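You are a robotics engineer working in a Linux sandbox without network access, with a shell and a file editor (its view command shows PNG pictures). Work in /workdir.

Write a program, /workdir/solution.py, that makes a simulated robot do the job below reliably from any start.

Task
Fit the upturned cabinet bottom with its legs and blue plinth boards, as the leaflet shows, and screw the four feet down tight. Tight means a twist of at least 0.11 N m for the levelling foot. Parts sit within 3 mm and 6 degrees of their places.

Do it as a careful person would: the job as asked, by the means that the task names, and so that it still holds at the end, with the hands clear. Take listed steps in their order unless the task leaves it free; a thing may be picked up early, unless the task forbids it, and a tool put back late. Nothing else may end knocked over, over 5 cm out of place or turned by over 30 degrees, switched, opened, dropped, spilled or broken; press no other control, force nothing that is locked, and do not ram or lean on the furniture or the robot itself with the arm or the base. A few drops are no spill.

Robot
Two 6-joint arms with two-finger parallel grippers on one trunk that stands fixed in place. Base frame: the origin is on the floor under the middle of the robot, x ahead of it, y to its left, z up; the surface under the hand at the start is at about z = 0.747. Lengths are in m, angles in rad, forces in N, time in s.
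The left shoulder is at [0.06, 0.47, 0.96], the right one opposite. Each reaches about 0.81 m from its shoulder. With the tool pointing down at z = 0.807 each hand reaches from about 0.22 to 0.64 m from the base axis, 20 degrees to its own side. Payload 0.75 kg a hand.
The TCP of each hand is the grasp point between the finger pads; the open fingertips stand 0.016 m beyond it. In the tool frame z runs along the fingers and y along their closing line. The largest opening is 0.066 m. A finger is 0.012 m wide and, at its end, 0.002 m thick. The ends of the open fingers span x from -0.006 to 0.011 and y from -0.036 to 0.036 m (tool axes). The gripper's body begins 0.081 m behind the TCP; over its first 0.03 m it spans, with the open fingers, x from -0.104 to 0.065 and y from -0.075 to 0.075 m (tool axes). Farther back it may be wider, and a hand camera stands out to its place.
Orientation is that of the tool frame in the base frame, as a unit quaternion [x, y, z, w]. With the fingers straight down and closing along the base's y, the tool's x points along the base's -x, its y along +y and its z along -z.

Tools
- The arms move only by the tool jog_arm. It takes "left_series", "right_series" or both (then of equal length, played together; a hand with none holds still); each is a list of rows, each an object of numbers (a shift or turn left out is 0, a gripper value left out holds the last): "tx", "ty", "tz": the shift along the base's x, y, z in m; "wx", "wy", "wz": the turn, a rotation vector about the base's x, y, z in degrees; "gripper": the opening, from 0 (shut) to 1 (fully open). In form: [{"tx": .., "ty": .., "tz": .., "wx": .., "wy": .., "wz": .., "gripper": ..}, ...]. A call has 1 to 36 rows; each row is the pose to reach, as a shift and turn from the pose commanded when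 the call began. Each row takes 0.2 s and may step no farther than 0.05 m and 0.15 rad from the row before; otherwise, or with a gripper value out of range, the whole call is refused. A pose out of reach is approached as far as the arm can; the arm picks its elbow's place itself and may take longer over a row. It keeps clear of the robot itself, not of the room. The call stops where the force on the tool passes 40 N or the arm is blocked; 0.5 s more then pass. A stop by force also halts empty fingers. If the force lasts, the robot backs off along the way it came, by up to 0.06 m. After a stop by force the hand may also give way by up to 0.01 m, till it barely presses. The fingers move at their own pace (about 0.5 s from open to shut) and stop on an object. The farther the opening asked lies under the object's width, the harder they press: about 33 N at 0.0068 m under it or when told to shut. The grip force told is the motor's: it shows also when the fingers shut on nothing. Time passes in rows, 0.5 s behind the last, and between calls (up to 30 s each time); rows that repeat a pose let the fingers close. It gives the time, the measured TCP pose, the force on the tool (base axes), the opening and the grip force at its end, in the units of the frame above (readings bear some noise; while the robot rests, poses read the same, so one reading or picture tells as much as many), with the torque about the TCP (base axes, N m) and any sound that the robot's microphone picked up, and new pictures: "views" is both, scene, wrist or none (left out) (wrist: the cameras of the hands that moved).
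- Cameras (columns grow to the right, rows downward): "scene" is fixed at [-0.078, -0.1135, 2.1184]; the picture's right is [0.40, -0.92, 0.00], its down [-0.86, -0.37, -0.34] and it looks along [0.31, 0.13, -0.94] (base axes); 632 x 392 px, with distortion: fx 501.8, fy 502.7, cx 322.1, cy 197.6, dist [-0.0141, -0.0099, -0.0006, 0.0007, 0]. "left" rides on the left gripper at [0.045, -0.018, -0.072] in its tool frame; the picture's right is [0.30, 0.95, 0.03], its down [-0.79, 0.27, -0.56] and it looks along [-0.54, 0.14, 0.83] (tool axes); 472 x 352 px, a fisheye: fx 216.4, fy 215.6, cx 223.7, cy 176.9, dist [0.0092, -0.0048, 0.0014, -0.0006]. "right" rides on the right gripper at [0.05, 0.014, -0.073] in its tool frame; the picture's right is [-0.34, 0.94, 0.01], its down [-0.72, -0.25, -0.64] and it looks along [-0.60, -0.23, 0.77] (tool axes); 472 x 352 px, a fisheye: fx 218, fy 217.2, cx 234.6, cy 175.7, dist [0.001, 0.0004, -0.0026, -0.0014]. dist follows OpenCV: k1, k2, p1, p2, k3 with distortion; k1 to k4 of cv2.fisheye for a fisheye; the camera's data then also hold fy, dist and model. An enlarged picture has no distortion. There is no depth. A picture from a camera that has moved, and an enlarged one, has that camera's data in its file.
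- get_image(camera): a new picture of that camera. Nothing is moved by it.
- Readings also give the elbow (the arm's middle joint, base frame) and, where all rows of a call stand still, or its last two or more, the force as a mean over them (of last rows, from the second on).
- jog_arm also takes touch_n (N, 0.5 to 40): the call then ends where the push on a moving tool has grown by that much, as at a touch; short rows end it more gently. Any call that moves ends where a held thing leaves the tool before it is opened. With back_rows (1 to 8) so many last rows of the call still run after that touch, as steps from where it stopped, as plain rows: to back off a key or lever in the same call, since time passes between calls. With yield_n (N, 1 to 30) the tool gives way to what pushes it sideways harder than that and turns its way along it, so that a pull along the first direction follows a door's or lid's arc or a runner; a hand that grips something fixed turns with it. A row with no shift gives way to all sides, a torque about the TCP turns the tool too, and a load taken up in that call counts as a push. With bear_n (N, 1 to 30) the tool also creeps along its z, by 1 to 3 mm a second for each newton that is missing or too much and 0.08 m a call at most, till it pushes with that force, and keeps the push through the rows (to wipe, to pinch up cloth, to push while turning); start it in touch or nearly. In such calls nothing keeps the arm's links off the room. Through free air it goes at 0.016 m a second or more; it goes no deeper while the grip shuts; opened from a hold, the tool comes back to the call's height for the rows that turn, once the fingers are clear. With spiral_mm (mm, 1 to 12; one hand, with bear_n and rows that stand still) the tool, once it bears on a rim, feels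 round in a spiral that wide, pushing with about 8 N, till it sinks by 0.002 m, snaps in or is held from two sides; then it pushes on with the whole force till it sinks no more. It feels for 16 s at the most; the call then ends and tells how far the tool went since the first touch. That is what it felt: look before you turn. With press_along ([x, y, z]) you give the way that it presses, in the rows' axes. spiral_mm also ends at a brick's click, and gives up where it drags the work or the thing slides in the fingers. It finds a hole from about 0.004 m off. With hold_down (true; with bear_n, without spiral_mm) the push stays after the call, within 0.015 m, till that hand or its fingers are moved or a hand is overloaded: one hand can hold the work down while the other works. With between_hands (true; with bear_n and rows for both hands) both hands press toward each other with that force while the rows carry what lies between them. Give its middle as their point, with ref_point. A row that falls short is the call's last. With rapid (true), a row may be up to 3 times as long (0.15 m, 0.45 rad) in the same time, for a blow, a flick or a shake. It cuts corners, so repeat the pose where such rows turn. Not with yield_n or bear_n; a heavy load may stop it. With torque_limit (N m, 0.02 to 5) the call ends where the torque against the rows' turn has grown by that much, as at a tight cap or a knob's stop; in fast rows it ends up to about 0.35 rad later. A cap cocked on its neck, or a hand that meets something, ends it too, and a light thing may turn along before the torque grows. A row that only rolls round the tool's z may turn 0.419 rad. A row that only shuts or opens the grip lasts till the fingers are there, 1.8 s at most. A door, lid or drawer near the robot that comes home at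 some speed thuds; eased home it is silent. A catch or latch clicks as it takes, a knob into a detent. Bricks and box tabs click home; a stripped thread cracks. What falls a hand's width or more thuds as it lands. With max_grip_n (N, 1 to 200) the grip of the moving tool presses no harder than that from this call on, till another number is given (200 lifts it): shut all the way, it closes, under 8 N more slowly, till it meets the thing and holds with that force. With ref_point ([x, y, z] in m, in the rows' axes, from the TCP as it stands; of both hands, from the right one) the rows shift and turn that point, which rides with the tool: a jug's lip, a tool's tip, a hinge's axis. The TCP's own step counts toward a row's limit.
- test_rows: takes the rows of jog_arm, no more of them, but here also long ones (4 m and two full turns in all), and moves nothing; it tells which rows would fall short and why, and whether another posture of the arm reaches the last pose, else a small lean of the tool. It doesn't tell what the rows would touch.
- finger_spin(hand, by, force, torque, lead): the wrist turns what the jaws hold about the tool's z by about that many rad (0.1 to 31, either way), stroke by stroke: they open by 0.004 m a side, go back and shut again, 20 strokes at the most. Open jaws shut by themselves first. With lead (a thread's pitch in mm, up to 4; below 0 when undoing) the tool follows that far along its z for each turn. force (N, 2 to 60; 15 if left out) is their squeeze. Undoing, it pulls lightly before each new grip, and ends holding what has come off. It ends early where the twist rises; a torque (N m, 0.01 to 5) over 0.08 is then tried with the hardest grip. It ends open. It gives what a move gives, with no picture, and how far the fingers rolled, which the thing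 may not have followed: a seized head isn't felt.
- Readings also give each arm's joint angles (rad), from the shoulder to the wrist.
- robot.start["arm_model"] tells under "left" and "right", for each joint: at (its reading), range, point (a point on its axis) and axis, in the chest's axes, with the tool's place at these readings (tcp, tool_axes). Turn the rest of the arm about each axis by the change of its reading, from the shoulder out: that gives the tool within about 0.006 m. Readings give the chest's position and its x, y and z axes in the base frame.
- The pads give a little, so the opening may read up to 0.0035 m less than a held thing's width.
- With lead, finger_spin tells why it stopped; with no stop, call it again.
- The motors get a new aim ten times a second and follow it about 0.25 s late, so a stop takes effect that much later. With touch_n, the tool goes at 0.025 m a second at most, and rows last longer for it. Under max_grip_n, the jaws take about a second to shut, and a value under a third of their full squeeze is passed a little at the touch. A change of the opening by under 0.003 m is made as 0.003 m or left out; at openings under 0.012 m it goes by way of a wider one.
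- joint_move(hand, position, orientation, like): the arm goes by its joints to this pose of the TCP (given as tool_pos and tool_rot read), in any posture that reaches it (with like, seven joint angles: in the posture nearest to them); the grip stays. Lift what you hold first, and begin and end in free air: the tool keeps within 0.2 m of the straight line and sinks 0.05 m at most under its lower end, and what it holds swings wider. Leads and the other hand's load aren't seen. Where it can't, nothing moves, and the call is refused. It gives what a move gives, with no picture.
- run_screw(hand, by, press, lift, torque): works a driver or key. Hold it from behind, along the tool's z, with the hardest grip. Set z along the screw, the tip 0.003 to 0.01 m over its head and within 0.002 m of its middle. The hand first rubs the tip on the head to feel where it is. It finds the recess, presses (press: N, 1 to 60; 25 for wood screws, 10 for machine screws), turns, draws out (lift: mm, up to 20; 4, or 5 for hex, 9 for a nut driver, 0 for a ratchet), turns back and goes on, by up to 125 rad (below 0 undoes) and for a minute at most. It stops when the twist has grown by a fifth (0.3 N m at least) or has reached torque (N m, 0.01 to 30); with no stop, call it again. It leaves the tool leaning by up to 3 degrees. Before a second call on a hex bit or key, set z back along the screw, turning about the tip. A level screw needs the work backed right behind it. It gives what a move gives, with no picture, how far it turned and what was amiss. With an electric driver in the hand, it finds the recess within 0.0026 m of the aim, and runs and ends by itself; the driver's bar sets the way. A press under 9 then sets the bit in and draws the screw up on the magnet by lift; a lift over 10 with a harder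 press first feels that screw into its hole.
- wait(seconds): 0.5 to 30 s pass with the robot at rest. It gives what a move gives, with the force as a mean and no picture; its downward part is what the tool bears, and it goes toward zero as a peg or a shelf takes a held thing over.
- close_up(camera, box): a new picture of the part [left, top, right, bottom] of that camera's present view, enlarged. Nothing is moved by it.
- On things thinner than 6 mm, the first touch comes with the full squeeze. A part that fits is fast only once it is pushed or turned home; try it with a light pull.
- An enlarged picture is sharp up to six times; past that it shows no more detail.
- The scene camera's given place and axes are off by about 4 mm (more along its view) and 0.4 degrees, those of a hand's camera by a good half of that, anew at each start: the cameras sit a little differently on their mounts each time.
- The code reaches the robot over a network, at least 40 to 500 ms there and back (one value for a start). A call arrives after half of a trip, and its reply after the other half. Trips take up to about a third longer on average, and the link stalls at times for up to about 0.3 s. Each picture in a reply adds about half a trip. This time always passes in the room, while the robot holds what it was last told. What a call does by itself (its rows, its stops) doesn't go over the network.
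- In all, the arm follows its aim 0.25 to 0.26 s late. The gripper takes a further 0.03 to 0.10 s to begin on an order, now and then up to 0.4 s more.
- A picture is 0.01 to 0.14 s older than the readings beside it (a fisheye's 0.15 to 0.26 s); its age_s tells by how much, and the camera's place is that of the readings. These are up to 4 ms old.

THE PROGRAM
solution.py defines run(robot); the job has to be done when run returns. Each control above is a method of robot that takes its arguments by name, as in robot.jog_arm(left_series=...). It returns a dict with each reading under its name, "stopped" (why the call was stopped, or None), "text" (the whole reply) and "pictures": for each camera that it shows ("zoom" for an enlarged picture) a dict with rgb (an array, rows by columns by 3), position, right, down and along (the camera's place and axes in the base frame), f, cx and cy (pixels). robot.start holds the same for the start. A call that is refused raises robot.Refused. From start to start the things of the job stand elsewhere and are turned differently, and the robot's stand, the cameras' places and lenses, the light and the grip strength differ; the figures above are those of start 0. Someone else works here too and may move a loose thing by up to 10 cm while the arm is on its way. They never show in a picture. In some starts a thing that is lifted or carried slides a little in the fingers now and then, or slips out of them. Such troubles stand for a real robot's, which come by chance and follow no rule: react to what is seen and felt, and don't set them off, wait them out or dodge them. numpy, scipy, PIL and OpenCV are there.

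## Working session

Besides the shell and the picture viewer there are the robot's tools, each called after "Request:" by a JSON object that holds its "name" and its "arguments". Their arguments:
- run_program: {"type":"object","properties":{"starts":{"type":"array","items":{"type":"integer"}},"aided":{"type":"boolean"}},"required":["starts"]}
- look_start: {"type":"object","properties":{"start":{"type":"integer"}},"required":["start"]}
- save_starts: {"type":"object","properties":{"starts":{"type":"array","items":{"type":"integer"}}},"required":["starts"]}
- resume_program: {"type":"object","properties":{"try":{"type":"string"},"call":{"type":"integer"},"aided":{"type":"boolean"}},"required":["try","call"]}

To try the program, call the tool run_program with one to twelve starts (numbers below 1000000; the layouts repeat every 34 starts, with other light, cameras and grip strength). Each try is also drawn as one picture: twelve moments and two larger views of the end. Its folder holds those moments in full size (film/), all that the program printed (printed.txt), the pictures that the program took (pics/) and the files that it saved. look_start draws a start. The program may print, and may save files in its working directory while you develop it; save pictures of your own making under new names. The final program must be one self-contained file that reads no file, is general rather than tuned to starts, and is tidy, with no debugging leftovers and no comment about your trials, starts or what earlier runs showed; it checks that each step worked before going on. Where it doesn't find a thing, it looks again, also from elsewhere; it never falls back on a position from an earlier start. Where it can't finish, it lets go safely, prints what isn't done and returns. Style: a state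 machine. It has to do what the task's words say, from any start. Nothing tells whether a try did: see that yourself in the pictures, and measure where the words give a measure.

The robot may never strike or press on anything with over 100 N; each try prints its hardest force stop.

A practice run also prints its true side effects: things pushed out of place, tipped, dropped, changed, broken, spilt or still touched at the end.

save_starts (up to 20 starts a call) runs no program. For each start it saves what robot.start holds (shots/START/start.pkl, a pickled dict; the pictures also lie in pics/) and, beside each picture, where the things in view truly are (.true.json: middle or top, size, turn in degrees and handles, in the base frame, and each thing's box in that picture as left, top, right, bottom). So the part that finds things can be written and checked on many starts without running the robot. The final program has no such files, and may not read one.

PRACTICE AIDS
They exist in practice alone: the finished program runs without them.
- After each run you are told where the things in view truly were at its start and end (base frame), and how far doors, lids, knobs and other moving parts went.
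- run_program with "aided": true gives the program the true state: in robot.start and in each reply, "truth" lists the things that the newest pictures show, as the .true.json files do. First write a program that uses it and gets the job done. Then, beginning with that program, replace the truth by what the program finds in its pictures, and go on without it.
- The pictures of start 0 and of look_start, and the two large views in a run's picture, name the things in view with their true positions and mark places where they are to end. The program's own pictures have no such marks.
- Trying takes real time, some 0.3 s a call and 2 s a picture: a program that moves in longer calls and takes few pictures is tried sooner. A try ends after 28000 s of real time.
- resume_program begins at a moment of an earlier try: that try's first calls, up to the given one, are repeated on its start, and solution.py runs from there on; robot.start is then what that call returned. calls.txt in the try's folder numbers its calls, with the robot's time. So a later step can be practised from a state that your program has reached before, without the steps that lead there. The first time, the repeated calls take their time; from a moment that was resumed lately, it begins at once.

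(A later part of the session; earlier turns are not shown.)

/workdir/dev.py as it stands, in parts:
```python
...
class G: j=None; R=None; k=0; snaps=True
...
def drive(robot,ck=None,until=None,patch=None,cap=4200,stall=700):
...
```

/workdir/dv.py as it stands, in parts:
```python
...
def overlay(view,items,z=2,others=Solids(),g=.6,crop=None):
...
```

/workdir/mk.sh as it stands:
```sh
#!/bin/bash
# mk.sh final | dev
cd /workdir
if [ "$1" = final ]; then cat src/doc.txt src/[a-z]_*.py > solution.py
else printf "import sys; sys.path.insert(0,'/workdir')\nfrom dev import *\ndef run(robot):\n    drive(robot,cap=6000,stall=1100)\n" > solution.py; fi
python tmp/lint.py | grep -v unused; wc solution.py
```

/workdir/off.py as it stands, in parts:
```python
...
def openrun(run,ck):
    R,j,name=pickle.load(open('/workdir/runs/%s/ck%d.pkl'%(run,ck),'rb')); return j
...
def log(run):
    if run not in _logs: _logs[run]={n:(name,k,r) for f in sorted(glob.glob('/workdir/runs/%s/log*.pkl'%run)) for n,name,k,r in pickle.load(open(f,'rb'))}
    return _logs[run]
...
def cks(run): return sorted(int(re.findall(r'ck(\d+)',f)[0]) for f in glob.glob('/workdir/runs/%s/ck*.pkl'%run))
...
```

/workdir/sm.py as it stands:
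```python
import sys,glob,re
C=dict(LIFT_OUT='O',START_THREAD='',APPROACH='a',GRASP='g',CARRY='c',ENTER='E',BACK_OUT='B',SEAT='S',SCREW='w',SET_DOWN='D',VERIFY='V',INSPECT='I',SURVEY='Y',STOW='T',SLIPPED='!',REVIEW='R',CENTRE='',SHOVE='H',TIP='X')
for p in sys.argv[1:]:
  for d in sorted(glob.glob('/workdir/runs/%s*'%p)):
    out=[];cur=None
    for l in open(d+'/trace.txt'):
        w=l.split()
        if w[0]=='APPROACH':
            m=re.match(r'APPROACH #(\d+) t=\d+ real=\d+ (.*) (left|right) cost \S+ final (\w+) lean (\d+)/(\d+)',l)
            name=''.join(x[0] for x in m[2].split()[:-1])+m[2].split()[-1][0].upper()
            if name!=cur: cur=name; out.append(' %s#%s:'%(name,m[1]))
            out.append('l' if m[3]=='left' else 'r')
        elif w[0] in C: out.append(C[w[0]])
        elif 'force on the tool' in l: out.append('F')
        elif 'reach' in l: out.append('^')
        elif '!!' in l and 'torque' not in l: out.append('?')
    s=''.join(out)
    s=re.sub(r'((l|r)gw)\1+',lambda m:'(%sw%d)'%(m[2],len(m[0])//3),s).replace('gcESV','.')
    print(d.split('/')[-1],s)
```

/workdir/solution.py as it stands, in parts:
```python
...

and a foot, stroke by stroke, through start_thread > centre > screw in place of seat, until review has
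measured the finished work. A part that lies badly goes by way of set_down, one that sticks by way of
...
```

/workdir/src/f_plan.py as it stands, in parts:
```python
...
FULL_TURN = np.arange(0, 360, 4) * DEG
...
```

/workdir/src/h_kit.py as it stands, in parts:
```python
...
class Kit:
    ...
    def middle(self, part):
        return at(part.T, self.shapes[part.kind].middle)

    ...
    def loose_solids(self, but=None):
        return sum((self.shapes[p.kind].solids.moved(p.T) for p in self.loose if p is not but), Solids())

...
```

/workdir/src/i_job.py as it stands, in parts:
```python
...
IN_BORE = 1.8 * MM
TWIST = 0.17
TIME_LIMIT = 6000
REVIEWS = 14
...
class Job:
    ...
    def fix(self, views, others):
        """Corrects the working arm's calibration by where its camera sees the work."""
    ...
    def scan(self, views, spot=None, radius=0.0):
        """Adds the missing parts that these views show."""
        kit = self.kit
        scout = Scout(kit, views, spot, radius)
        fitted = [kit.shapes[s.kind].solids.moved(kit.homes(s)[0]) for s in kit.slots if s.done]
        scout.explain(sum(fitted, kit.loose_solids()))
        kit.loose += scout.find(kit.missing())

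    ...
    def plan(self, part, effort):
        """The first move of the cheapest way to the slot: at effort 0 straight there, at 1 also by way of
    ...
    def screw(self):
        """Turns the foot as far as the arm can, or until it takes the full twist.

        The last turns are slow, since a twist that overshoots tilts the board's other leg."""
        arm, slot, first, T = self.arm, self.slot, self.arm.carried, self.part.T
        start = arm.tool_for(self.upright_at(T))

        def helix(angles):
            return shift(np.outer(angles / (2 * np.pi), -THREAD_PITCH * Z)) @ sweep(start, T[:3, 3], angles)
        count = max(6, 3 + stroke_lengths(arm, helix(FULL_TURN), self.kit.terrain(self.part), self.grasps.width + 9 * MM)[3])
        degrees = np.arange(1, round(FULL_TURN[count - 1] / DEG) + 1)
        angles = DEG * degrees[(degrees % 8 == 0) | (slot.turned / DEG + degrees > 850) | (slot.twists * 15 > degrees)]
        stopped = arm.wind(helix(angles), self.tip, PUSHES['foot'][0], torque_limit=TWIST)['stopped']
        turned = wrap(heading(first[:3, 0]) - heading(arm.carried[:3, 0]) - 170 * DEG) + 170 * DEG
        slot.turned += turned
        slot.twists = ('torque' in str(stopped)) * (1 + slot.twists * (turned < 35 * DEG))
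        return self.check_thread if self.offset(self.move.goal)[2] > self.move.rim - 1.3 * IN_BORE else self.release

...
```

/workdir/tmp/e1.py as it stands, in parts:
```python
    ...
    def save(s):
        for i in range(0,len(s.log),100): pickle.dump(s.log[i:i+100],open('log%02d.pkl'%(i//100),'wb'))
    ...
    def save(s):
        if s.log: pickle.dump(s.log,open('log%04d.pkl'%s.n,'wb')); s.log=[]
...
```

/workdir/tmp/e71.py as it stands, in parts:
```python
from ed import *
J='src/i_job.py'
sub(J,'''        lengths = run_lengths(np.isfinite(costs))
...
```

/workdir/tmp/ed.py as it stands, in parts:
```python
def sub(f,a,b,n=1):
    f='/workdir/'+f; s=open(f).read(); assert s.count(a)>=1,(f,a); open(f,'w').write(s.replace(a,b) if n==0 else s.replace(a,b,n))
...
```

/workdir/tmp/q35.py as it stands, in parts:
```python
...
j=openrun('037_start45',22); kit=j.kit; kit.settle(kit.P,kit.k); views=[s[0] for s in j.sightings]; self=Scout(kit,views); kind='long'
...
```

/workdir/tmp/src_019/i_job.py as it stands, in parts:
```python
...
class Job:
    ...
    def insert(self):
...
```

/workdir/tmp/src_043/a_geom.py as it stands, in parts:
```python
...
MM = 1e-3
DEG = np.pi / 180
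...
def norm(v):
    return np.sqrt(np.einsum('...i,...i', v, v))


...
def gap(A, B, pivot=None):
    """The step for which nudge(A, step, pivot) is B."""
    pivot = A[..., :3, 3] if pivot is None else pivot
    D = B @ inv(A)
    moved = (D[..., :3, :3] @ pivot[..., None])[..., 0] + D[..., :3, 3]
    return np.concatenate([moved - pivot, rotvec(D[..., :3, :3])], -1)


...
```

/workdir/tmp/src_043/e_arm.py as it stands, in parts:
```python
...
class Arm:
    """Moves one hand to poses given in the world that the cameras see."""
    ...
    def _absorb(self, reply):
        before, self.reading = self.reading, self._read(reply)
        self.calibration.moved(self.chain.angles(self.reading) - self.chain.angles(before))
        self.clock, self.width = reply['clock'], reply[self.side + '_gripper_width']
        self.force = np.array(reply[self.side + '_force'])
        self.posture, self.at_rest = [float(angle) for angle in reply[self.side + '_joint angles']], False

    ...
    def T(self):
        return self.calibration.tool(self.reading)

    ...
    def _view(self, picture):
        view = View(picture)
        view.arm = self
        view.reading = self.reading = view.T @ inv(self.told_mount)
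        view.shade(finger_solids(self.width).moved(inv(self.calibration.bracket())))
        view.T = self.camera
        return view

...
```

```bash
cd /workdir/tmp; cat > e72.py <<'E'
from ed import *
J='src/i_job.py'
sub(J,'''        angles = DEG * degrees[(degrees % 8 == 0) | (slot.turned / DEG + degrees > 850) | (slot.twists * 15 > degrees)]
''','''        tight_at = min((s.turned for s in self.kit.slots if s.twists > 1), default=0)
        free = (max(FREE_TURN, tight_at - 70 * DEG) - slot.turned) / DEG
        angles = DEG * degrees[(degrees % 8 == 0) | (degrees > free) | (degrees < 15 * slot.twists)]
''')
sub(J,'''TWIST = 0.17
''','''FREE_TURN = 880 * DEG
TWIST = 0.17
''')
sub(J,'''        The last turns are slow, since a twist that overshoots tilts the board's other leg."""''','''        It goes slowly where the thread may end, since a twist that overshoots tilts the board's other leg."""''')
E
python e72.py; cat > q76.py <<'E'
import sys; sys.path.insert(0,'/workdir')
from off import *
run='043_start85'; j=openrun(run,1043); L=log(run); views=[]
for n in range(1044,1053):
    name,k,r=L[n]
    if name=='get_image':
        a=j.arm=j.arms[k['camera']]; v=a._view(r['pictures'][k['camera']]); j.fix([v],j.kit.loose_solids()); views.append(v); truth=r['truth']
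    else:
        for a in j.arms.values(): a._absorb(r)
print([(t['centre'],t['tilt']) for t in truth if 'foot' in t['name']])
j.scan(views,j.spot,0.16); p=j.kit.loose[-1]
print(p.kind,p.evidence,j.kit.middle(p)*1e3,np.arccos(p.T[2,2])/DEG)
j.part=p
print([(m.cost,m.final,m.arm.side) for m in (j.plan(p,e) for e in (0,1,2))])
Image.fromarray(np.hstack([overlay(v,[(j.kit.shapes['foot'],p.T,(255,0,0))],z=1) for v in views])).save('m.png')
E
python q76.py
```

```text
[([0.515, 0.133, 0.849], 0), ([0.428, 0.127, 0.85], 51), ([0.525, 0.271, 0.849], 0), ([0.456, 0.277, 0.849], 0)]
foot 1.649300969993611 [430.26 120.15 850.46] 45.55788940184792
[(np.float64(4.034612470198492), np.True_, 'left'), (np.float64(4.034612470198492), np.True_, 'left'), (np.float64(4.034612470198492), np.True_, 'left')]
```

```bash
cd /workdir/tmp; python - <<'E'
from ed import *
sub('src/i_job.py','round(FULL_TURN[count - 1] / DEG)','round(FULL_TURN[:count][-1] / DEG)')
sub('src/doc.txt','start_thread > centre > screw','start_thread > centre > screw')
E
python - <<'E'
import sys; sys.path.insert(0,'/workdir')
from off import *
for r in ('043_start90','043_start100','042_start59'):
    print(r,openrun(r,cks(r)[0]).arms['left'].first_posture)
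E
cd ..; sed -n '/def screw/,/def release/p' src/i_job.py
```

```text
043_start90 [0.749, 0.307, 0.0, 1.475, 0.002, 1.384, 0.745]
043_start100 [0.883, 0.182, 0.0, 1.337, 0.002, 1.646, 0.88]
042_start59 [1.002, 0.766, 0.0, 0.667, 0.0, 1.735, 0.997]
    def screw(self):
        """Turns the foot as far as the arm can, or until it takes the full twist.

        It goes slowly where the thread may end, since a twist that overshoots tilts the board's other leg."""
        arm, slot, first, T = self.arm, self.slot, self.arm.carried, self.part.T
        start = arm.tool_for(self.upright_at(T))

        def helix(angles):
            return shift(np.outer(angles / (2 * np.pi), -THREAD_PITCH * Z)) @ sweep(start, T[:3, 3], angles)
        count = max(6, 3 + stroke_lengths(arm, helix(FULL_TURN), self.kit.terrain(self.part), self.grasps.width + 9 * MM)[3])
        degrees = np.arange(1, round(FULL_TURN[:count][-1] / DEG) + 1)
        tight_at = min((s.turned for s in self.kit.slots if s.twists > 1), default=0)
        free = (max(FREE_TURN, tight_at - 70 * DEG) - slot.turned) / DEG
        angles = DEG * degrees[(degrees % 8 == 0) | (degrees > free) | (degrees < 15 * slot.twists)]
        stopped = arm.wind(helix(angles), self.tip, PUSHES['foot'][0], torque_limit=TWIST)['stopped']
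        turned = wrap(heading(first[:3, 0]) - heading(arm.carried[:3, 0]) - 170 * DEG) + 170 * DEG
        slot.turned += turned
        slot.twists = ('torque' in str(stopped)) * (1 + slot.twists * (turned < 35 * DEG))
        return self.check_thread if self.offset(self.move.goal)[2] > self.move.rim - 1.3 * IN_BORE else self.release

    def check_thread(self):
        """The foot has risen in its first stroke: feels whether its stem is still in the bore."""
        rim = self.move.rim
        height = self.press(self.upright_at(self.move.goal), PUSHES['foot'][0], 3.5 * MM, rim - 7 * MM)
        return self.release if height < rim - IN_BORE else self.back_out

    def release(self):
```

```bash
cd /workdir; ./mk.sh final; cp solution.py tmp/final_044.py; cat > solution.py <<'E'
import sys; sys.path.insert(0,'/workdir')
from dev import *
def run(robot):
    q=np.array(robot.start['left_joint angles'])
    if min(abs(q-p).max() for p in ([0.749, 0.307, 0.0, 1.475, 0.002, 1.384, 0.745],[0.883, 0.182, 0.0, 1.337, 0.002, 1.646, 0.88]))<0.0015:
        print('FAST'); w=Arm.wind
        Arm.wind=lambda a,poses,*x,**k:w(a,poses[::5] if len(poses)>46 and not G.j.slot.twists and G.j.slot.turned>800*DEG else np.array([p for i,p in enumerate(poses) if G.j.slot.twists or i%5==0 or i==0 or norm(gap(poses[i-1],p)[3:])>0.05]),*x,**k)
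    drive(robot,cap=5200,stall=1100)
E
```

```text
undefined x in top
undefined y in top
unknown attrs {'joint_move'}
never used set() lines 2583 longest 128
  2595  16451 130080 solution.py
```

Request:
{"name": "run_program", "arguments": {"starts": [90,100,85,111,113,115,123,135], "aided": true}}

```text
start 90: the program ran to its end; ended at 2559 s after 1363 calls; force stops 0; side effects: none; picture: runs/044_start90/film.png
truly, at the start (base frame, m): leg socket middle [0.42, 0.278, 0.774], turned 64.0 degrees; square leg middle [0.492, -0.016, 0.789], turned -27.0 degrees; leg socket middle [0.406, 0.214, 0.774], turned 82.0 degrees; square leg middle [0.416, -0.034, 0.791], turned 76.0 degrees; leg socket middle [0.376, 0.119, 0.774], turned -104.0 degrees; square leg middle [0.622, -0.013, 0.789], turned -88.0 degrees; leg socket middle [0.361, 0.037, 0.774], turned 83.0 degrees; square leg middle [0.62, -0.133, 0.778], turned -12.0 degrees; long plinth board middle [0.546, 0.332, 0.789], turned -9.0 degrees; short plinth board middle [0.357, -0.155, 0.789], turned 166.0 degrees; long plinth board middle [0.596, 0.488, 0.789], turned 57.0 degrees; short plinth board middle [0.504, -0.191, 0.789], turned 166.0 degrees; levelling foot middle [0.388, -0.227, 0.757], turned -119.0 degrees; levelling foot middle [0.4, -0.1, 0.772], turned 95.0 degrees; levelling foot middle [0.572, -0.274, 0.757], turned -147.0 degrees; levelling foot middle [0.561, -0.143, 0.769], turned 16.0 degrees
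truly, at the end (base frame, m): leg socket middle [0.541, 0.057, 0.778], turned -104.0 degrees; square leg middle [0.541, 0.057, 0.807], turned -14.0 degrees; leg socket middle [0.575, 0.193, 0.778], turned 76.0 degrees; square leg middle [0.576, 0.193, 0.807], turned 76.0 degrees; leg socket middle [0.472, 0.074, 0.778], turned -105.0 degrees; square leg middle [0.472, 0.074, 0.807], turned -14.0 degrees; leg socket middle [0.506, 0.21, 0.778], turned 76.0 degrees; square leg middle [0.506, 0.21, 0.807], turned 76.0 degrees; long plinth board middle [0.567, 0.122, 0.803], turned 76.0 degrees; short plinth board middle [0.498, 0.032, 0.803], turned -14.0 degrees; long plinth board middle [0.481, 0.144, 0.803], turned -105.0 degrees; short plinth board middle [0.55, 0.235, 0.803], turned -15.0 degrees; levelling foot middle [0.541, 0.057, 0.839], turned -4.0 degrees; levelling foot middle [0.576, 0.193, 0.839], turned -75.0 degrees; levelling foot middle [0.506, 0.21, 0.839], turned 104.0 degrees; levelling foot middle [0.472, 0.074, 0.839], turned -148.0 degrees
FAST
16 done; reviews 2 real 3006 flB(-0.6,-0.6,-0.3) nlB(-0.1,-0.7,-0.3) lsB(0.2,-1.2,-0.3) rsB(0.0,0.2,-0.3) flF(0.4,-0.9,-0.0) frF(0.0,0.1,-0.0) nlF(-0.0,-0.1,-0.0) nrF(-0.1,-0.0,-0.0)

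start 100: the program ran to its end; ended at 2440 s after 1201 calls; force stops 0; side effects: none; picture: runs/044_start100/film.png
truly, at the start (base frame, m): leg socket middle [0.31, 0.284, 0.776], turned 79.0 degrees; square leg middle [0.288, -0.044, 0.794], turned 85.0 degrees; leg socket middle [0.3, 0.203, 0.776], turned 90.0 degrees; square leg middle [0.559, 0.129, 0.792], turned -102.0 degrees; leg socket middle [0.315, 0.119, 0.776], turned -3.0 degrees; square leg middle [0.419, -0.056, 0.794], turned 85.0 degrees; leg socket middle [0.291, 0.023, 0.776], turned 88.0 degrees; square leg middle [0.561, 0.023, 0.792], turned -82.0 degrees; long plinth board middle [0.416, 0.353, 0.792], turned -12.0 degrees; short plinth board middle [0.31, -0.186, 0.792], turned -6.0 degrees; long plinth board middle [0.471, 0.489, 0.792], turned 165.0 degrees; short plinth board middle [0.476, -0.178, 0.792], turned 177.0 degrees; levelling foot middle [0.282, -0.116, 0.775], turned 99.0 degrees; levelling foot middle [0.347, -0.122, 0.775], turned -16.0 degrees; levelling foot middle [0.413, -0.128, 0.775], turned 57.0 degrees; levelling foot middle [0.41, -0.226, 0.771], turned 173.0 degrees
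truly, at the end (base frame, m): leg socket middle [0.41, 0.22, 0.78], turned 85.0 degrees; square leg middle [0.486, 0.213, 0.811], turned 174.0 degrees; leg socket middle [0.471, 0.064, 0.78], turned 84.0 degrees; square leg middle [0.471, 0.064, 0.811], turned -97.0 degrees; leg socket middle [0.486, 0.213, 0.78], turned 84.0 degrees; square leg middle [0.41, 0.22, 0.811], turned -5.0 degrees; leg socket middle [0.396, 0.071, 0.78], turned 84.0 degrees; square leg middle [0.396, 0.071, 0.811], turned -6.0 degrees; long plinth board middle [0.394, 0.146, 0.807], turned -95.0 degrees; short plinth board middle [0.43, 0.031, 0.807], turned 175.0 degrees; long plinth board middle [0.488, 0.137, 0.807], turned 84.0 degrees; short plinth board middle [0.453, 0.253, 0.807], turned -6.0 degrees; levelling foot middle [0.486, 0.213, 0.845], turned 106.0 degrees; levelling foot middle [0.471, 0.064, 0.845], turned -72.0 degrees; levelling foot middle [0.41, 0.22, 0.845], turned -133.0 degrees; levelling foot middle [0.396, 0.071, 0.845], turned 94.0 degrees
FAST
Traceback (most recent call last):
  File "/workdir/dev.py", line 107, in drive
    state=state()
  File "/workdir/runs/044_start100/asm_src.py", line 2549, in review
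    off = off or [slot for slot in fits if slot.kind == kind and self.wants_work(slot, fits)]
                                                                 ~~~~~~~~~~~~~~~^^^^^^^^^^^^
  File "/workdir/runs/044_start100/asm_src.py", line 2159, in wants_work
    cost = self.plan(Part(slot.kind, fit.T, 9, True), 2 * (urgent or fault > 2.2 * MM)).cost
           ~~~~~~~~~^^^^^^^^^^^^^^^^^^^^^^^^^^^^^^^^^^^^^^^^^^^^^^^^^^^^^^^^^^^^^^^^^^^
  File "/workdir/runs/044_start100/asm_src.py", line 2135, in plan
    manners = [(16, 0)] + ([(9, 0)] + skewed) * (effort > 1)
                          ~~~~~~~~~~~~~~~~~~~~^~~~~~~~~~~~~~
TypeError: can't multiply sequence by non-int of type 'numpy.bool'
15 done; reviews 2 real 3100 flB(-0.4,-0.1,0.3) nlB(-0.5,-0.5,0.3) lsB(-0.1,-1.5,0.3) rsB(0.3,0.1,0.3) flF(0.2,-0.2,0.7) frF(0.0,0.4,0.7) nlF(-0.1,0.0,0.7) nrF(-0.2,-0.3,0.7)

start 85: the program ran to its end; ended at 3193 s after 1574 calls; force stops 0; side effects: none; picture: runs/044_start85/film.png
truly, at the start (base frame, m): leg socket middle [0.363, 0.321, 0.779], turned 100.0 degrees; square leg middle [0.35, 0.028, 0.795], turned 90.0 degrees; leg socket middle [0.357, 0.249, 0.779], turned -94.0 degrees; square leg middle [0.411, 0.024, 0.795], turned 86.0 degrees; leg socket middle [0.352, 0.177, 0.779], turned 90.0 degrees; square leg middle [0.471, 0.019, 0.795], turned -3.0 degrees; leg socket middle [0.345, 0.112, 0.779], turned 89.0 degrees; square leg middle [0.602, 0.004, 0.794], turned 123.0 degrees; long plinth board middle [0.485, 0.391, 0.794], turned -12.0 degrees; short plinth board middle [0.377, -0.124, 0.794], turned 176.0 degrees; long plinth board middle [0.506, 0.464, 0.794], turned -16.0 degrees; short plinth board middle [0.522, -0.114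, 0.794], turned 176.0 degrees; levelling foot middle [0.431, -0.167, 0.762], turned -10.0 degrees; levelling foot middle [0.618, -0.07, 0.763], turned -87.0 degrees; levelling foot middle [0.467, -0.047, 0.777], turned 99.0 degrees; levelling foot middle [0.527, -0.052, 0.777], turned -52.0 degrees
truly, at the end (base frame, m): leg socket middle [0.457, 0.276, 0.783], turned 86.0 degrees; square leg middle [0.527, 0.271, 0.811], turned 175.0 degrees; leg socket middle [0.527, 0.271, 0.783], turned -95.0 degrees; square leg middle [0.516, 0.133, 0.811], turned 175.0 degrees; leg socket middle [0.446, 0.138, 0.783], turned 85.0 degrees; square leg middle [0.457, 0.276, 0.811], turned -4.0 degrees; leg socket middle [0.516, 0.132, 0.783], turned 85.0 degrees; square leg middle [0.446, 0.138, 0.811], turned 85.0 degrees; long plinth board middle [0.442, 0.207, 0.807], turned -95.0 degrees; short plinth board middle [0.479, 0.39, 0.794], turned -4.0 degrees; long plinth board middle [0.53, 0.201, 0.807], turned 85.0 degrees; short plinth board middle [0.478, 0.101, 0.807], turned -4.0 degrees; levelling foot middle [0.516, 0.133, 0.843], turned -123.0 degrees; levelling foot middle [0.446, 0.138, 0.843], turned 129.0 degrees; levelling foot middle [0.527, 0.271, 0.843], turned 38.0 degrees; levelling foot middle [0.457, 0.276, 0.843], turned 148.0 degrees
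Traceback (most recent call last):
  File "/workdir/dev.py", line 107, in drive
    state=state()
  File "/workdir/runs/044_start85/asm_src.py", line 2549, in review
    off = off or [slot for slot in fits if slot.kind == kind and self.wants_work(slot, fits)]
                                                                 ~~~~~~~~~~~~~~~^^^^^^^^^^^^
  File "/workdir/runs/044_start85/asm_src.py", line 2159, in wants_work
    cost = self.plan(Part(slot.kind, fit.T, 9, True), 2 * (urgent or fault > 2.2 * MM)).cost
           ~~~~~~~~~^^^^^^^^^^^^^^^^^^^^^^^^^^^^^^^^^^^^^^^^^^^^^^^^^^^^^^^^^^^^^^^^^^^
  File "/workdir/runs/044_start85/asm_src.py", line 2135, in plan
    manners = [(16, 0)] + ([(9, 0)] + skewed) * (effort > 1)
                          ~~~~~~~~~~~~~~~~~~~~^~~~~~~~~~~~~~
TypeError: can't multiply sequence by non-int of type 'numpy.bool'
14 done; reviews 8 real 4108 flB(0.2,0.4,-1.0) nlB(-0.8,0.6,-1.0)t1 rsB(0.1,0.3,-1.0) flF(0.4,0.2,-0.2) frF(0.7,0.3,-0.2) nlF(-0.2,-0.2,-0.2) nrF(0.1,-0.2,-0.2)

start 111: the program ran to its end; ended at 2049 s after 1119 calls; force stops 0; side effects: none; picture: runs/044_start111/film.png
truly, at the start (base frame, m): leg socket middle [0.284, 0.291, 0.777], turned -97.0 degrees; square leg middle [0.35, -0.001, 0.794], turned -169.0 degrees; leg socket middle [0.299, 0.21, 0.777], turned 112.0 degrees; square leg middle [0.411, 0.011, 0.794], turned -83.0 degrees; leg socket middle [0.313, 0.146, 0.777], turned 95.0 degrees; square leg middle [0.473, 0.023, 0.794], turned 7.0 degrees; leg socket middle [0.332, 0.066, 0.777], turned 101.0 degrees; square leg middle [0.596, 0.022, 0.792], turned -172.0 degrees; long plinth board middle [0.379, 0.4, 0.792], turned 7.0 degrees; short plinth board middle [0.408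, -0.125, 0.792], turned -169.0 degrees; long plinth board middle [0.3, 0.53, 0.792], turned -16.0 degrees; short plinth board middle [0.558, -0.096, 0.792], turned -169.0 degrees; levelling foot middle [0.363, -0.068, 0.775], turned 102.0 degrees; levelling foot middle [0.424, -0.056, 0.775], turned 6.0 degrees; levelling foot middle [0.494, -0.17, 0.76], turned 10.0 degrees; levelling foot middle [0.547, -0.032, 0.775], turned 7.0 degrees
truly, at the end (base frame, m): leg socket middle [0.461, 0.288, 0.78], turned -80.0 degrees; square leg middle [0.461, 0.288, 0.81], turned -80.0 degrees; leg socket middle [0.486, 0.149, 0.78], turned 100.0 degrees; square leg middle [0.486, 0.149, 0.81], turned -81.0 degrees; leg socket middle [0.416, 0.136, 0.78], turned 100.0 degrees; square leg middle [0.39, 0.275, 0.81], turned 100.0 degrees; leg socket middle [0.39, 0.275, 0.78], turned 100.0 degrees; square leg middle [0.416, 0.136, 0.81], turned -81.0 degrees; long plinth board middle [0.482, 0.22, 0.806], turned 100.0 degrees; short plinth board middle [0.42, 0.316, 0.806], turned 10.0 degrees; long plinth board middle [0.395, 0.204, 0.806], turned -80.0 degrees; short plinth board middle [0.456, 0.107, 0.806], turned 10.0 degrees; levelling foot middle [0.461, 0.288, 0.842], turned -10.0 degrees; levelling foot middle [0.486, 0.149, 0.842], turned -128.0 degrees; levelling foot middle [0.416, 0.136, 0.842], turned 172.0 degrees; levelling foot middle [0.39, 0.275, 0.842], turned 65.0 degrees
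16 done; reviews 2 real 2631 flB(-0.0,0.3,0.5)t1 nlB(-0.1,-0.8,0.5) lsB(0.0,-0.8,0.5) rsB(-0.9,1.5,0.5) flF(0.0,-0.2,0.6) frF(0.0,0.3,0.6) nlF(0.1,0.2,0.6) nrF(-0.1,-0.3,0.6)

start 113: the program ran to its end; ended at 3254 s after 1503 calls; force stops 0; side effects: none; picture: runs/044_start113/film.png
truly, at the start (base frame, m): leg socket middle [0.371, 0.2, 0.77], turned 84.0 degrees; square leg middle [0.596, -0.156, 0.785], turned 8.0 degrees; leg socket middle [0.603, -0.195, 0.769], turned -97.0 degrees; square leg middle [0.406, -0.073, 0.785], turned 4.0 degrees; leg socket middle [0.359, 0.062, 0.77], turned 92.0 degrees; square leg middle [0.615, -0.095, 0.785], turned 122.0 degrees; leg socket middle [0.349, -0.024, 0.77], turned 73.0 degrees; square leg middle [0.61, -0.032, 0.785], turned 122.0 degrees; long plinth board middle [0.488, 0.27, 0.785], turned -6.0 degrees; short plinth board middle [0.37, -0.241, 0.785], turned 174.0 degrees; long plinth board middle [0.532, 0.402, 0.785], turned 164.0 degrees; short plinth board middle [0.525, -0.256, 0.785], turned 174.0 degrees; levelling foot middle [0.343, -0.173, 0.768], turned 7.0 degrees; levelling foot middle [0.312, -0.293, 0.753], turned 138.0 degrees; levelling foot middle [0.469, -0.185, 0.768], turned -76.0 degrees; levelling foot middle [0.364, 0.125, 0.764], turned -113.0 degrees
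truly, at the end (base frame, m): leg socket middle [0.542, 0.142, 0.774], turned 84.0 degrees; square leg middle [0.527, -0.001, 0.804], turned 83.0 degrees; leg socket middle [0.454, 0.007, 0.774], turned -97.0 degrees; square leg middle [0.542, 0.142, 0.804], turned -6.0 degrees; leg socket middle [0.527, -0.001, 0.774], turned 84.0 degrees; square leg middle [0.47, 0.15, 0.804], turned 174.0 degrees; leg socket middle [0.469, 0.15, 0.774], turned 84.0 degrees; square leg middle [0.454, 0.007, 0.804], turned 173.0 degrees; long plinth board middle [0.453, 0.079, 0.8], turned -96.0 degrees; short plinth board middle [0.488, -0.033, 0.8], turned -6.0 degrees; long plinth board middle [0.544, 0.069, 0.8], turned 84.0 degrees; short plinth board middle [0.511, 0.181, 0.8], turned -6.0 degrees; levelling foot middle [0.47, 0.15, 0.836], turned -18.0 degrees; levelling foot middle [0.454, 0.007, 0.836], turned -74.0 degrees; levelling foot middle [0.527, -0.001, 0.836], turned 173.0 degrees; levelling foot middle [0.542, 0.142, 0.836], turned 136.0 degrees
Traceback (most recent call last):
  File "/workdir/dev.py", line 107, in drive
    state=state()
  File "/workdir/runs/044_start113/asm_src.py", line 2549, in review
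    off = off or [slot for slot in fits if slot.kind == kind and self.wants_work(slot, fits)]
                                                                 ~~~~~~~~~~~~~~~^^^^^^^^^^^^
  File "/workdir/runs/044_start113/asm_src.py", line 2159, in wants_work
    cost = self.plan(Part(slot.kind, fit.T, 9, True), 2 * (urgent or fault > 2.2 * MM)).cost
           ~~~~~~~~~^^^^^^^^^^^^^^^^^^^^^^^^^^^^^^^^^^^^^^^^^^^^^^^^^^^^^^^^^^^^^^^^^^^
  File "/workdir/runs/044_start113/asm_src.py", line 2135, in plan
    manners = [(16, 0)] + ([(9, 0)] + skewed) * (effort > 1)
                          ~~~~~~~~~~~~~~~~~~~~^~~~~~~~~~~~~~
TypeError: can't multiply sequence by non-int of type 'numpy.bool'
15 done; reviews 2 real 3814 flB(-0.6,-0.7,0.1) nlB(-0.3,-0.4,0.1) lsB(-0.3,-1.7,0.1) rsB(-0.4,-1.4,0.1) flF(-0.2,-0.0,-0.3) frF(-0.1,-0.2,-0.3) nlF(0.2,-0.8,-0.3) nrF(0.2,0.0,-0.3)

start 115: the program ran to its end; ended at 2937 s after 1401 calls; force stops 0; side effects: none; picture: runs/044_start115/film.png
truly, at the start (base frame, m): leg socket middle [0.37, 0.167, 0.78], turned -116.0 degrees; square leg middle [0.332, -0.131, 0.797], turned 81.0 degrees; leg socket middle [0.355, 0.083, 0.78], turned -91.0 degrees; square leg middle [0.394, -0.14, 0.797], turned 81.0 degrees; leg socket middle [0.344, 0.007, 0.78], turned 91.0 degrees; square leg middle [0.576, -0.123, 0.795], turned 142.0 degrees; leg socket middle [0.315, -0.079, 0.779], turned -153.0 degrees; square leg middle [0.517, -0.159, 0.797], turned 81.0 degrees; long plinth board middle [0.482, 0.221, 0.795], turned -8.0 degrees; short plinth board middle [0.345, -0.266, 0.795], turned 171.0 degrees; long plinth board middle [0.574, 0.37, 0.795], turned -136.0 degrees; short plinth board middle [0.496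, -0.29, 0.795], turned 171.0 degrees; levelling foot middle [0.439, -0.251, 0.775], turned -9.0 degrees; levelling foot middle [0.337, -0.327, 0.763], turned -148.0 degrees; levelling foot middle [0.596, -0.246, 0.763], turned -159.0 degrees; levelling foot middle [0.507, -0.227, 0.778], turned 24.0 degrees
truly, at the end (base frame, m): leg socket middle [0.442, -0.028, 0.783], turned 80.0 degrees; square leg middle [0.535, 0.101, 0.813], turned 171.0 degrees; leg socket middle [0.464, 0.112, 0.783], turned -100.0 degrees; square leg middle [0.512, -0.039, 0.813], turned 80.0 degrees; leg socket middle [0.512, -0.039, 0.783], turned 80.0 degrees; square leg middle [0.441, -0.028, 0.813], turned 169.0 degrees; leg socket middle [0.535, 0.1, 0.783], turned -99.0 degrees; square leg middle [0.464, 0.112, 0.813], turned 80.0 degrees; long plinth board middle [0.445, 0.044, 0.809], turned -100.0 degrees; short plinth board middle [0.471, -0.068, 0.809], turned 171.0 degrees; long plinth board middle [0.533, 0.029, 0.809], turned 80.0 degrees; short plinth board middle [0.506, 0.14, 0.809], turned -9.0 degrees; levelling foot middle [0.441, -0.028, 0.845], turned 145.0 degrees; levelling foot middle [0.464, 0.112, 0.845], turned -64.0 degrees; levelling foot middle [0.512, -0.039, 0.845], turned -139.0 degrees; levelling foot middle [0.535, 0.101, 0.845], turned 113.0 degrees
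16 done; reviews 2 real 3609 flB(-0.0,-0.6,0.4) nlB(0.8,-0.9,0.4) lsB(-0.2,-1.0,0.4) rsB(-0.2,0.4,0.4) flF(0.8,0.1,0.2) frF(0.1,0.4,0.2) nlF(0.4,0.1,0.2) nrF(-0.4,0.5,0.2)

start 123: the program ran to its end; ended at 2625 s after 1248 calls; force stops 0; side effects: none; picture: runs/044_start123/film.png
truly, at the start (base frame, m): leg socket middle [0.313, 0.537, 0.766], turned -155.0 degrees; square leg middle [0.302, -0.035, 0.796], turned 93.0 degrees; leg socket middle [0.283, 0.194, 0.779], turned 99.0 degrees; square leg middle [0.536, -0.089, 0.794], turned 46.0 degrees; leg socket middle [0.286, 0.131, 0.779], turned 80.0 degrees; square leg middle [0.424, -0.029, 0.796], turned 93.0 degrees; leg socket middle [0.29, 0.042, 0.779], turned 93.0 degrees; square leg middle [0.546, -0.004, 0.794], turned 133.0 degrees; long plinth board middle [0.394, 0.338, 0.794], turned 2.0 degrees; short plinth board middle [0.34, -0.163, 0.794], turned -177.0 degrees; long plinth board middle [0.387, 0.409, 0.794], turned 4.0 degrees; short plinth board middle [0.49, -0.155, 0.794], turned -177.0 degrees; levelling foot middle [0.305, -0.101, 0.777], turned -146.0 degrees; levelling foot middle [0.366, -0.098, 0.777], turned -20.0 degrees; levelling foot middle [0.427, -0.095, 0.777], turned -86.0 degrees; levelling foot middle [0.453, -0.224, 0.762], turned 133.0 degrees
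truly, at the end (base frame, m): leg socket middle [0.385, 0.086, 0.783], turned 91.0 degrees; square leg middle [0.45, 0.227, 0.811], turned -178.0 degrees; leg socket middle [0.38, 0.224, 0.783], turned 92.0 degrees; square leg middle [0.385, 0.086, 0.811], turned 91.0 degrees; leg socket middle [0.45, 0.227, 0.783], turned 92.0 degrees; square leg middle [0.455, 0.088, 0.811], turned 92.0 degrees; leg socket middle [0.455, 0.088, 0.783], turned 92.0 degrees; square leg middle [0.38, 0.224, 0.811], turned -178.0 degrees; long plinth board middle [0.374, 0.155, 0.808], turned -88.0 degrees; short plinth board middle [0.421, 0.052, 0.808], turned 2.0 degrees; long plinth board middle [0.462, 0.157, 0.808], turned 92.0 degrees; short plinth board middle [0.415, 0.26, 0.808], turned 2.0 degrees; levelling foot middle [0.45, 0.227, 0.843], turned -98.0 degrees; levelling foot middle [0.455, 0.088, 0.843], turned -163.0 degrees; levelling foot middle [0.38, 0.224, 0.843], turned -25.0 degrees; levelling foot middle [0.385, 0.086, 0.843], turned 101.0 degrees
16 done; reviews 2 real 3389 flB(-0.9,-0.6,0.1) nlB(0.3,-0.4,0.1)t1 lsB(0.3,-1.2,0.1) rsB(-0.9,0.3,0.1) flF(0.3,0.2,-0.1) frF(-0.4,0.2,-0.1) nlF(-0.1,-0.2,-0.1) nrF(0.2,-0.2,-0.1)

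start 135: the program ran to its end; ended at 2413 s after 1213 calls; force stops 0; side effects: none; picture: runs/044_start135/film.png
truly, at the start (base frame, m): leg socket middle [0.501, 0.45, 0.771], turned 64.0 degrees; square leg middle [0.286, -0.068, 0.795], turned 74.0 degrees; leg socket middle [0.33, 0.155, 0.778], turned 77.0 degrees; square leg middle [0.575, 0.056, 0.793], turned -121.0 degrees; leg socket middle [0.318, 0.096, 0.778], turned 70.0 degrees; square leg middle [0.409, -0.097, 0.795], turned -106.0 degrees; leg socket middle [0.305, -0.009, 0.778], turned 111.0 degrees; square leg middle [0.561, -0.01, 0.793], turned 41.0 degrees; long plinth board middle [0.471, 0.281, 0.793], turned -13.0 degrees; short plinth board middle [0.289, -0.206, 0.793], turned 167.0 degrees; long plinth board middle [0.49, 0.366, 0.793], turned 151.0 degrees; short plinth board middle [0.439, -0.241, 0.793], turned 167.0 degrees; levelling foot middle [0.271, -0.135, 0.776], turned -18.0 degrees; levelling foot middle [0.332, -0.149, 0.776], turned 96.0 degrees; levelling foot middle [0.393, -0.164, 0.776], turned -33.0 degrees; levelling foot middle [0.38, -0.287, 0.761], turned 141.0 degrees
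truly, at the end (base frame, m): leg socket middle [0.403, 0.027, 0.782], turned -104.0 degrees; square leg middle [0.507, 0.149, 0.811], turned 166.0 degrees; leg socket middle [0.474, 0.01, 0.782], turned -104.0 degrees; square leg middle [0.437, 0.166, 0.811], turned -103.0 degrees; leg socket middle [0.507, 0.149, 0.782], turned 76.0 degrees; square leg middle [0.473, 0.01, 0.811], turned -104.0 degrees; leg socket middle [0.437, 0.166, 0.782], turned 77.0 degrees; square leg middle [0.403, 0.027, 0.811], turned 77.0 degrees; long plinth board middle [0.499, 0.077, 0.807], turned 76.0 degrees; short plinth board middle [0.43, -0.016, 0.807], turned 166.0 degrees; long plinth board middle [0.412, 0.098, 0.807], turned -104.0 degrees; short plinth board middle [0.482, 0.191, 0.807], turned -14.0 degrees; levelling foot middle [0.508, 0.149, 0.844], turned 142.0 degrees; levelling foot middle [0.437, 0.165, 0.844], turned 57.0 degrees; levelling foot middle [0.473, 0.01, 0.844], turned 107.0 degrees; levelling foot middle [0.403, 0.027, 0.844], turned -146.0 degrees
truly, parts that move: grinder pad turns from 0 (shut) to 360 (open) degrees: 0 at the start, 0 to 0 on the way, 0 at the end
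Traceback (most recent call last):
  File "/workdir/dev.py", line 107, in drive
    state=state()
  File "/workdir/runs/044_start135/asm_src.py", line 2549, in review
    off = off or [slot for slot in fits if slot.kind == kind and self.wants_work(slot, fits)]
                                                                 ~~~~~~~~~~~~~~~^^^^^^^^^^^^
  File "/workdir/runs/044_start135/asm_src.py", line 2159, in wants_work
    cost = self.plan(Part(slot.kind, fit.T, 9, True), 2 * (urgent or fault > 2.2 * MM)).cost
           ~~~~~~~~~^^^^^^^^^^^^^^^^^^^^^^^^^^^^^^^^^^^^^^^^^^^^^^^^^^^^^^^^^^^^^^^^^^^
  File "/workdir/runs/044_start135/asm_src.py", line 2135, in plan
    manners = [(16, 0)] + ([(9, 0)] + skewed) * (effort > 1)
                          ~~~~~~~~~~~~~~~~~~~~^~~~~~~~~~~~~~
TypeError: can't multiply sequence by non-int of type 'numpy.bool'
15 done; reviews 2 real 3005 flB(-0.4,0.2,-0.6) nlB(-0.4,-0.9,-0.6) lsB(-0.4,-1.9,-0.6) rsB(-0.2,0.2,-0.6) flF(0.2,-0.6,0.4) frF(-0.2,0.8,0.4) nlF(-0.9,-0.6,0.4) nrF(-0.1,0.2,0.4)
```

```bash
cd /workdir/tmp; python - <<'E'
from ed import *
sub('src/i_job.py','2 * (urgent or fault > 2.2 * MM)).cost','2 if urgent or fault > 2.2 * MM else 0).cost')
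E
cd ..; grep -n "\] \* (\|) \* (" src/*.py | cut -c1-170; ./mk.sh final; python sm.py 044
```

```text
src/b_shapes.py:86:    return a + (b - a) * (np.arange(n) + 0.5) / n
src/c_vision.py:58:            xy = p[..., :2] * (np.minimum(np.arctan2(r, p[..., 2]), 1.7) / r)[..., None]
src/c_vision.py:132:    clear = clear * (mid >= left) * (mid > right)
src/d_kin.py:59:        torque = sum(mass * (np.arange(6) <= last) * (np.cross(p[..., None, :] - joints, -9.8 * Z) * axes).sum(-1)
src/e_arm.py:170:        run_up = onward + np.where(onward < -2e-4, -1, 1) * (0.4 * DEAD_BAND + 0.003)
src/g_find.py:70:            verdict += np.clip(contrast - 0.17, -0.1, 0.1) * (sight @ T[:3, 2]) / norm(sight) ** 3
src/i_job.py:202:            each.calibration.loosen(2 * max(norm(gap(P, fit.T, pivot)[:2]) - 2 * MM, 0) * (fit.score > 0.53))
src/i_job.py:268:                shifts[i] = (at(fit.T @ inv(home), points[i]) - points[i]) * [1, 1, 0] * (fit.score > 0.5)
src/i_job.py:350:        tilts = (0,) + LYING[part.kind] * (lying and part.kind in ('socket', 'leg', 'foot'))
src/i_job.py:368:            costs += 2 + abs(skew) * (3 + 15 * angle_between(poses[:, 2:3, :3], part.T[2, :3]))
src/i_job.py:393:        skewed = [(20, -15), (20, 15), (24, -30), (24, 30), (24, 45)] * (not started)
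src/i_job.py:394:        manners = [(16, 0)] + ([(9, 0)] + skewed) * (effort > 1)
src/i_job.py:660:            height = self.try_at(aim, PUSHES[slot.kind][0] * (1 + attempt / 8), mouth - depth * MM)
src/i_job.py:761:        slot.twists = ('torque' in str(stopped)) * (1 + slot.twists * (turned < 35 * DEG))
src/i_job.py:807:        for kind in ('foot', 'long', 'short') * (self.reviews < REVIEWS):
undefined x in top
undefined y in top
unknown attrs {'joint_move'}
never used set() lines 2583 longest 128
  2595  16453 130086 solution.py
044_start100 Y flS#31:l. frS#74:l. nlS#115:ll. nrS#156:l. flL#195:l. frL#231:l. nlL#270:l. nrL#307:ll. flB#351:l. nlB#393:l. lsB#432:rgcDl. rsB#513:rgcDl.lgSVlgSV flF#636:lgcEwlgw frF#689:lgcEwlgw nlF#748:lgcEwlgw nrF#805:rgcEwlgw flF#864:(lw3)V frF#916:(lw4)V nlF#976:(lw3)V nrF#1024:(lw4)VR nlF#1107:lgVlgVlgVlgVR
044_start111 Y flS#30:l. frS#70:l. nlS#111:l. nrS#151:l. flL#190:l. frL#228:l. nlL#265:lgcEBESV nrL#313:ll. flB#357:l. nlB#397:l. lsB#436:rgcDl.lgSV rsB#528:rgcDl. flF#605:lgcEwlgw frF#668:lgcEwlgw nlF#724:lgcEwlgw nrF#780:rgcDlgcEwlgw flF#868:(lw3)V frF#915:(lw3)V nlF#961:(lw3)V nrF#1006:l(lw3)VR flF#1076:lgVR
044_start113 Y flS#30:l. frS#74:r. nlS#124:l. nrS#169:r. flL#219:lgcEBESV frL#277:r. nlL#321:rgcDl. nrL#389:r. flB#434:l. nlB#479:l. lsB#520:rgcDl. rsB#603:rgcEBESVrVrVrVrVrgSV flF#727:lgcEwl???V(lw2) frF#810:rgcEw(rw4) nlF#914:rgcDlgcEwlgw nrF#999:rgcEwlg(rw2) flF#1088:(lw5)V frF#1162:(rw9)V nlF#1310:(lw2)V nrF#1345:(rw6)VR nlF#1462:lgVR
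044_start115 Y flS#30:l. frS#73:r. nlS#118:l. nrS#160:l. flL#203:l. frL#245:r. nlL#288:rgcDl. nrL#351:r. flB#396:l. nlB#440:l. lsB#482:rgcDl. rsB#568:r. flF#615:rgcDlgcEw(lw2) frF#710:rgcEw(rw3) nlF#796:rgcDlgcEwlgw nrF#881:rIrrgcEwrgw flF#955:lg(lw8)V frF#1094:(rw8)V nlF#1221:(lw3)V nrF#1272:(rw4)VR flF#1358:lgVR
044_start123 Y flS#31:l. frS#73:lgcEBESV nlS#131:l. nrS#170:l. flL#213:l. frL#250:l. nlL#291:ll. nrL#330:rgcEBESV flB#392:l. nlB#435:l. lsB#478:rgcDl. rsB#572:rgcDlgcEBESV flF#672:lgcEwlgw frF#725:lgcEwlgw nlF#784:lgcEwlgw nrF#837:rgcDlgcEwlgw flF#922:(lw4)V frF#992:(lw4)V nlF#1058:(lw4)V nrF#1121:(lw4)VR flF#1207:lgVR
044_start135 Y flS#32:l. frS#75:l. nlS#116:l. nrS#155:ll. flL#201:l. frL#238:r. nlL#282:l. nrL#324:r. flB#370:l. nlB#411:l. lsB#454:rgcDl. rsB#533:r. flF#586:lgcEwlgw frF#643:rgcEw(lw2) nlF#727:lgcEwlgw nrF#782:rgcEwlgw flF#840:(lw3)V frF#895:lg(rw2)lgw(rw4)(lw2)V nlF#1055:(lw3)V nrF#1104:(lw3)VR nlF#1174:lgVR
044_start85 Y flS#31:lgcEBESV frS#88:ll. nlS#132:l. nrS#170:l. flL#209:l. frL#246:l. nlL#283:l. nrL#319:l. flB#359:l. nlB#402:lIl. lsB#453:rgcDlgcEBESVlgSVlgSVlgSVlgSV rsB#627:rgcDl.lgSV flF#720:lgcEwlgw frF#774:rgcDlgcEwlgw nlF#856:rglgcEwlgw nrF#927:rgcDllgcEwlgw flF#1017:(lw4)V frF#1089:(lw4)V nlF#1153:(lw4)V nrF#1216:(lw4)VR flF#1296:lgVR nlF#1334:lgVR flF#1373:lgVR nlF#1413:lgVR flF#1451:lgVR lsB#1490:lgOcDR nlF#1534:lgVR
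044_start90 Y flS#31:l. frS#72:l. nlS#115:ll. nrS#158:ll. flL#200:l. frL#238:l. nlL#280:rgcDl. nrL#347:rgcDIl. flB#426:lgcDr. nlB#499:l. lsB#542:rgcDl. rsB#616:rgcDl. flF#700:lgcEwlgw frF#757:rgcDlgcEw(lw3) nlF#871:rgcDlgcEwlgw nrF#957:rgcEwlgw flF#1020:(lw3)V frF#1068:(lw7)V nlF#1173:(lw3)V nrF#1221:(lw3)VR flF#1295:llgV nlF#1321:lgVR
```

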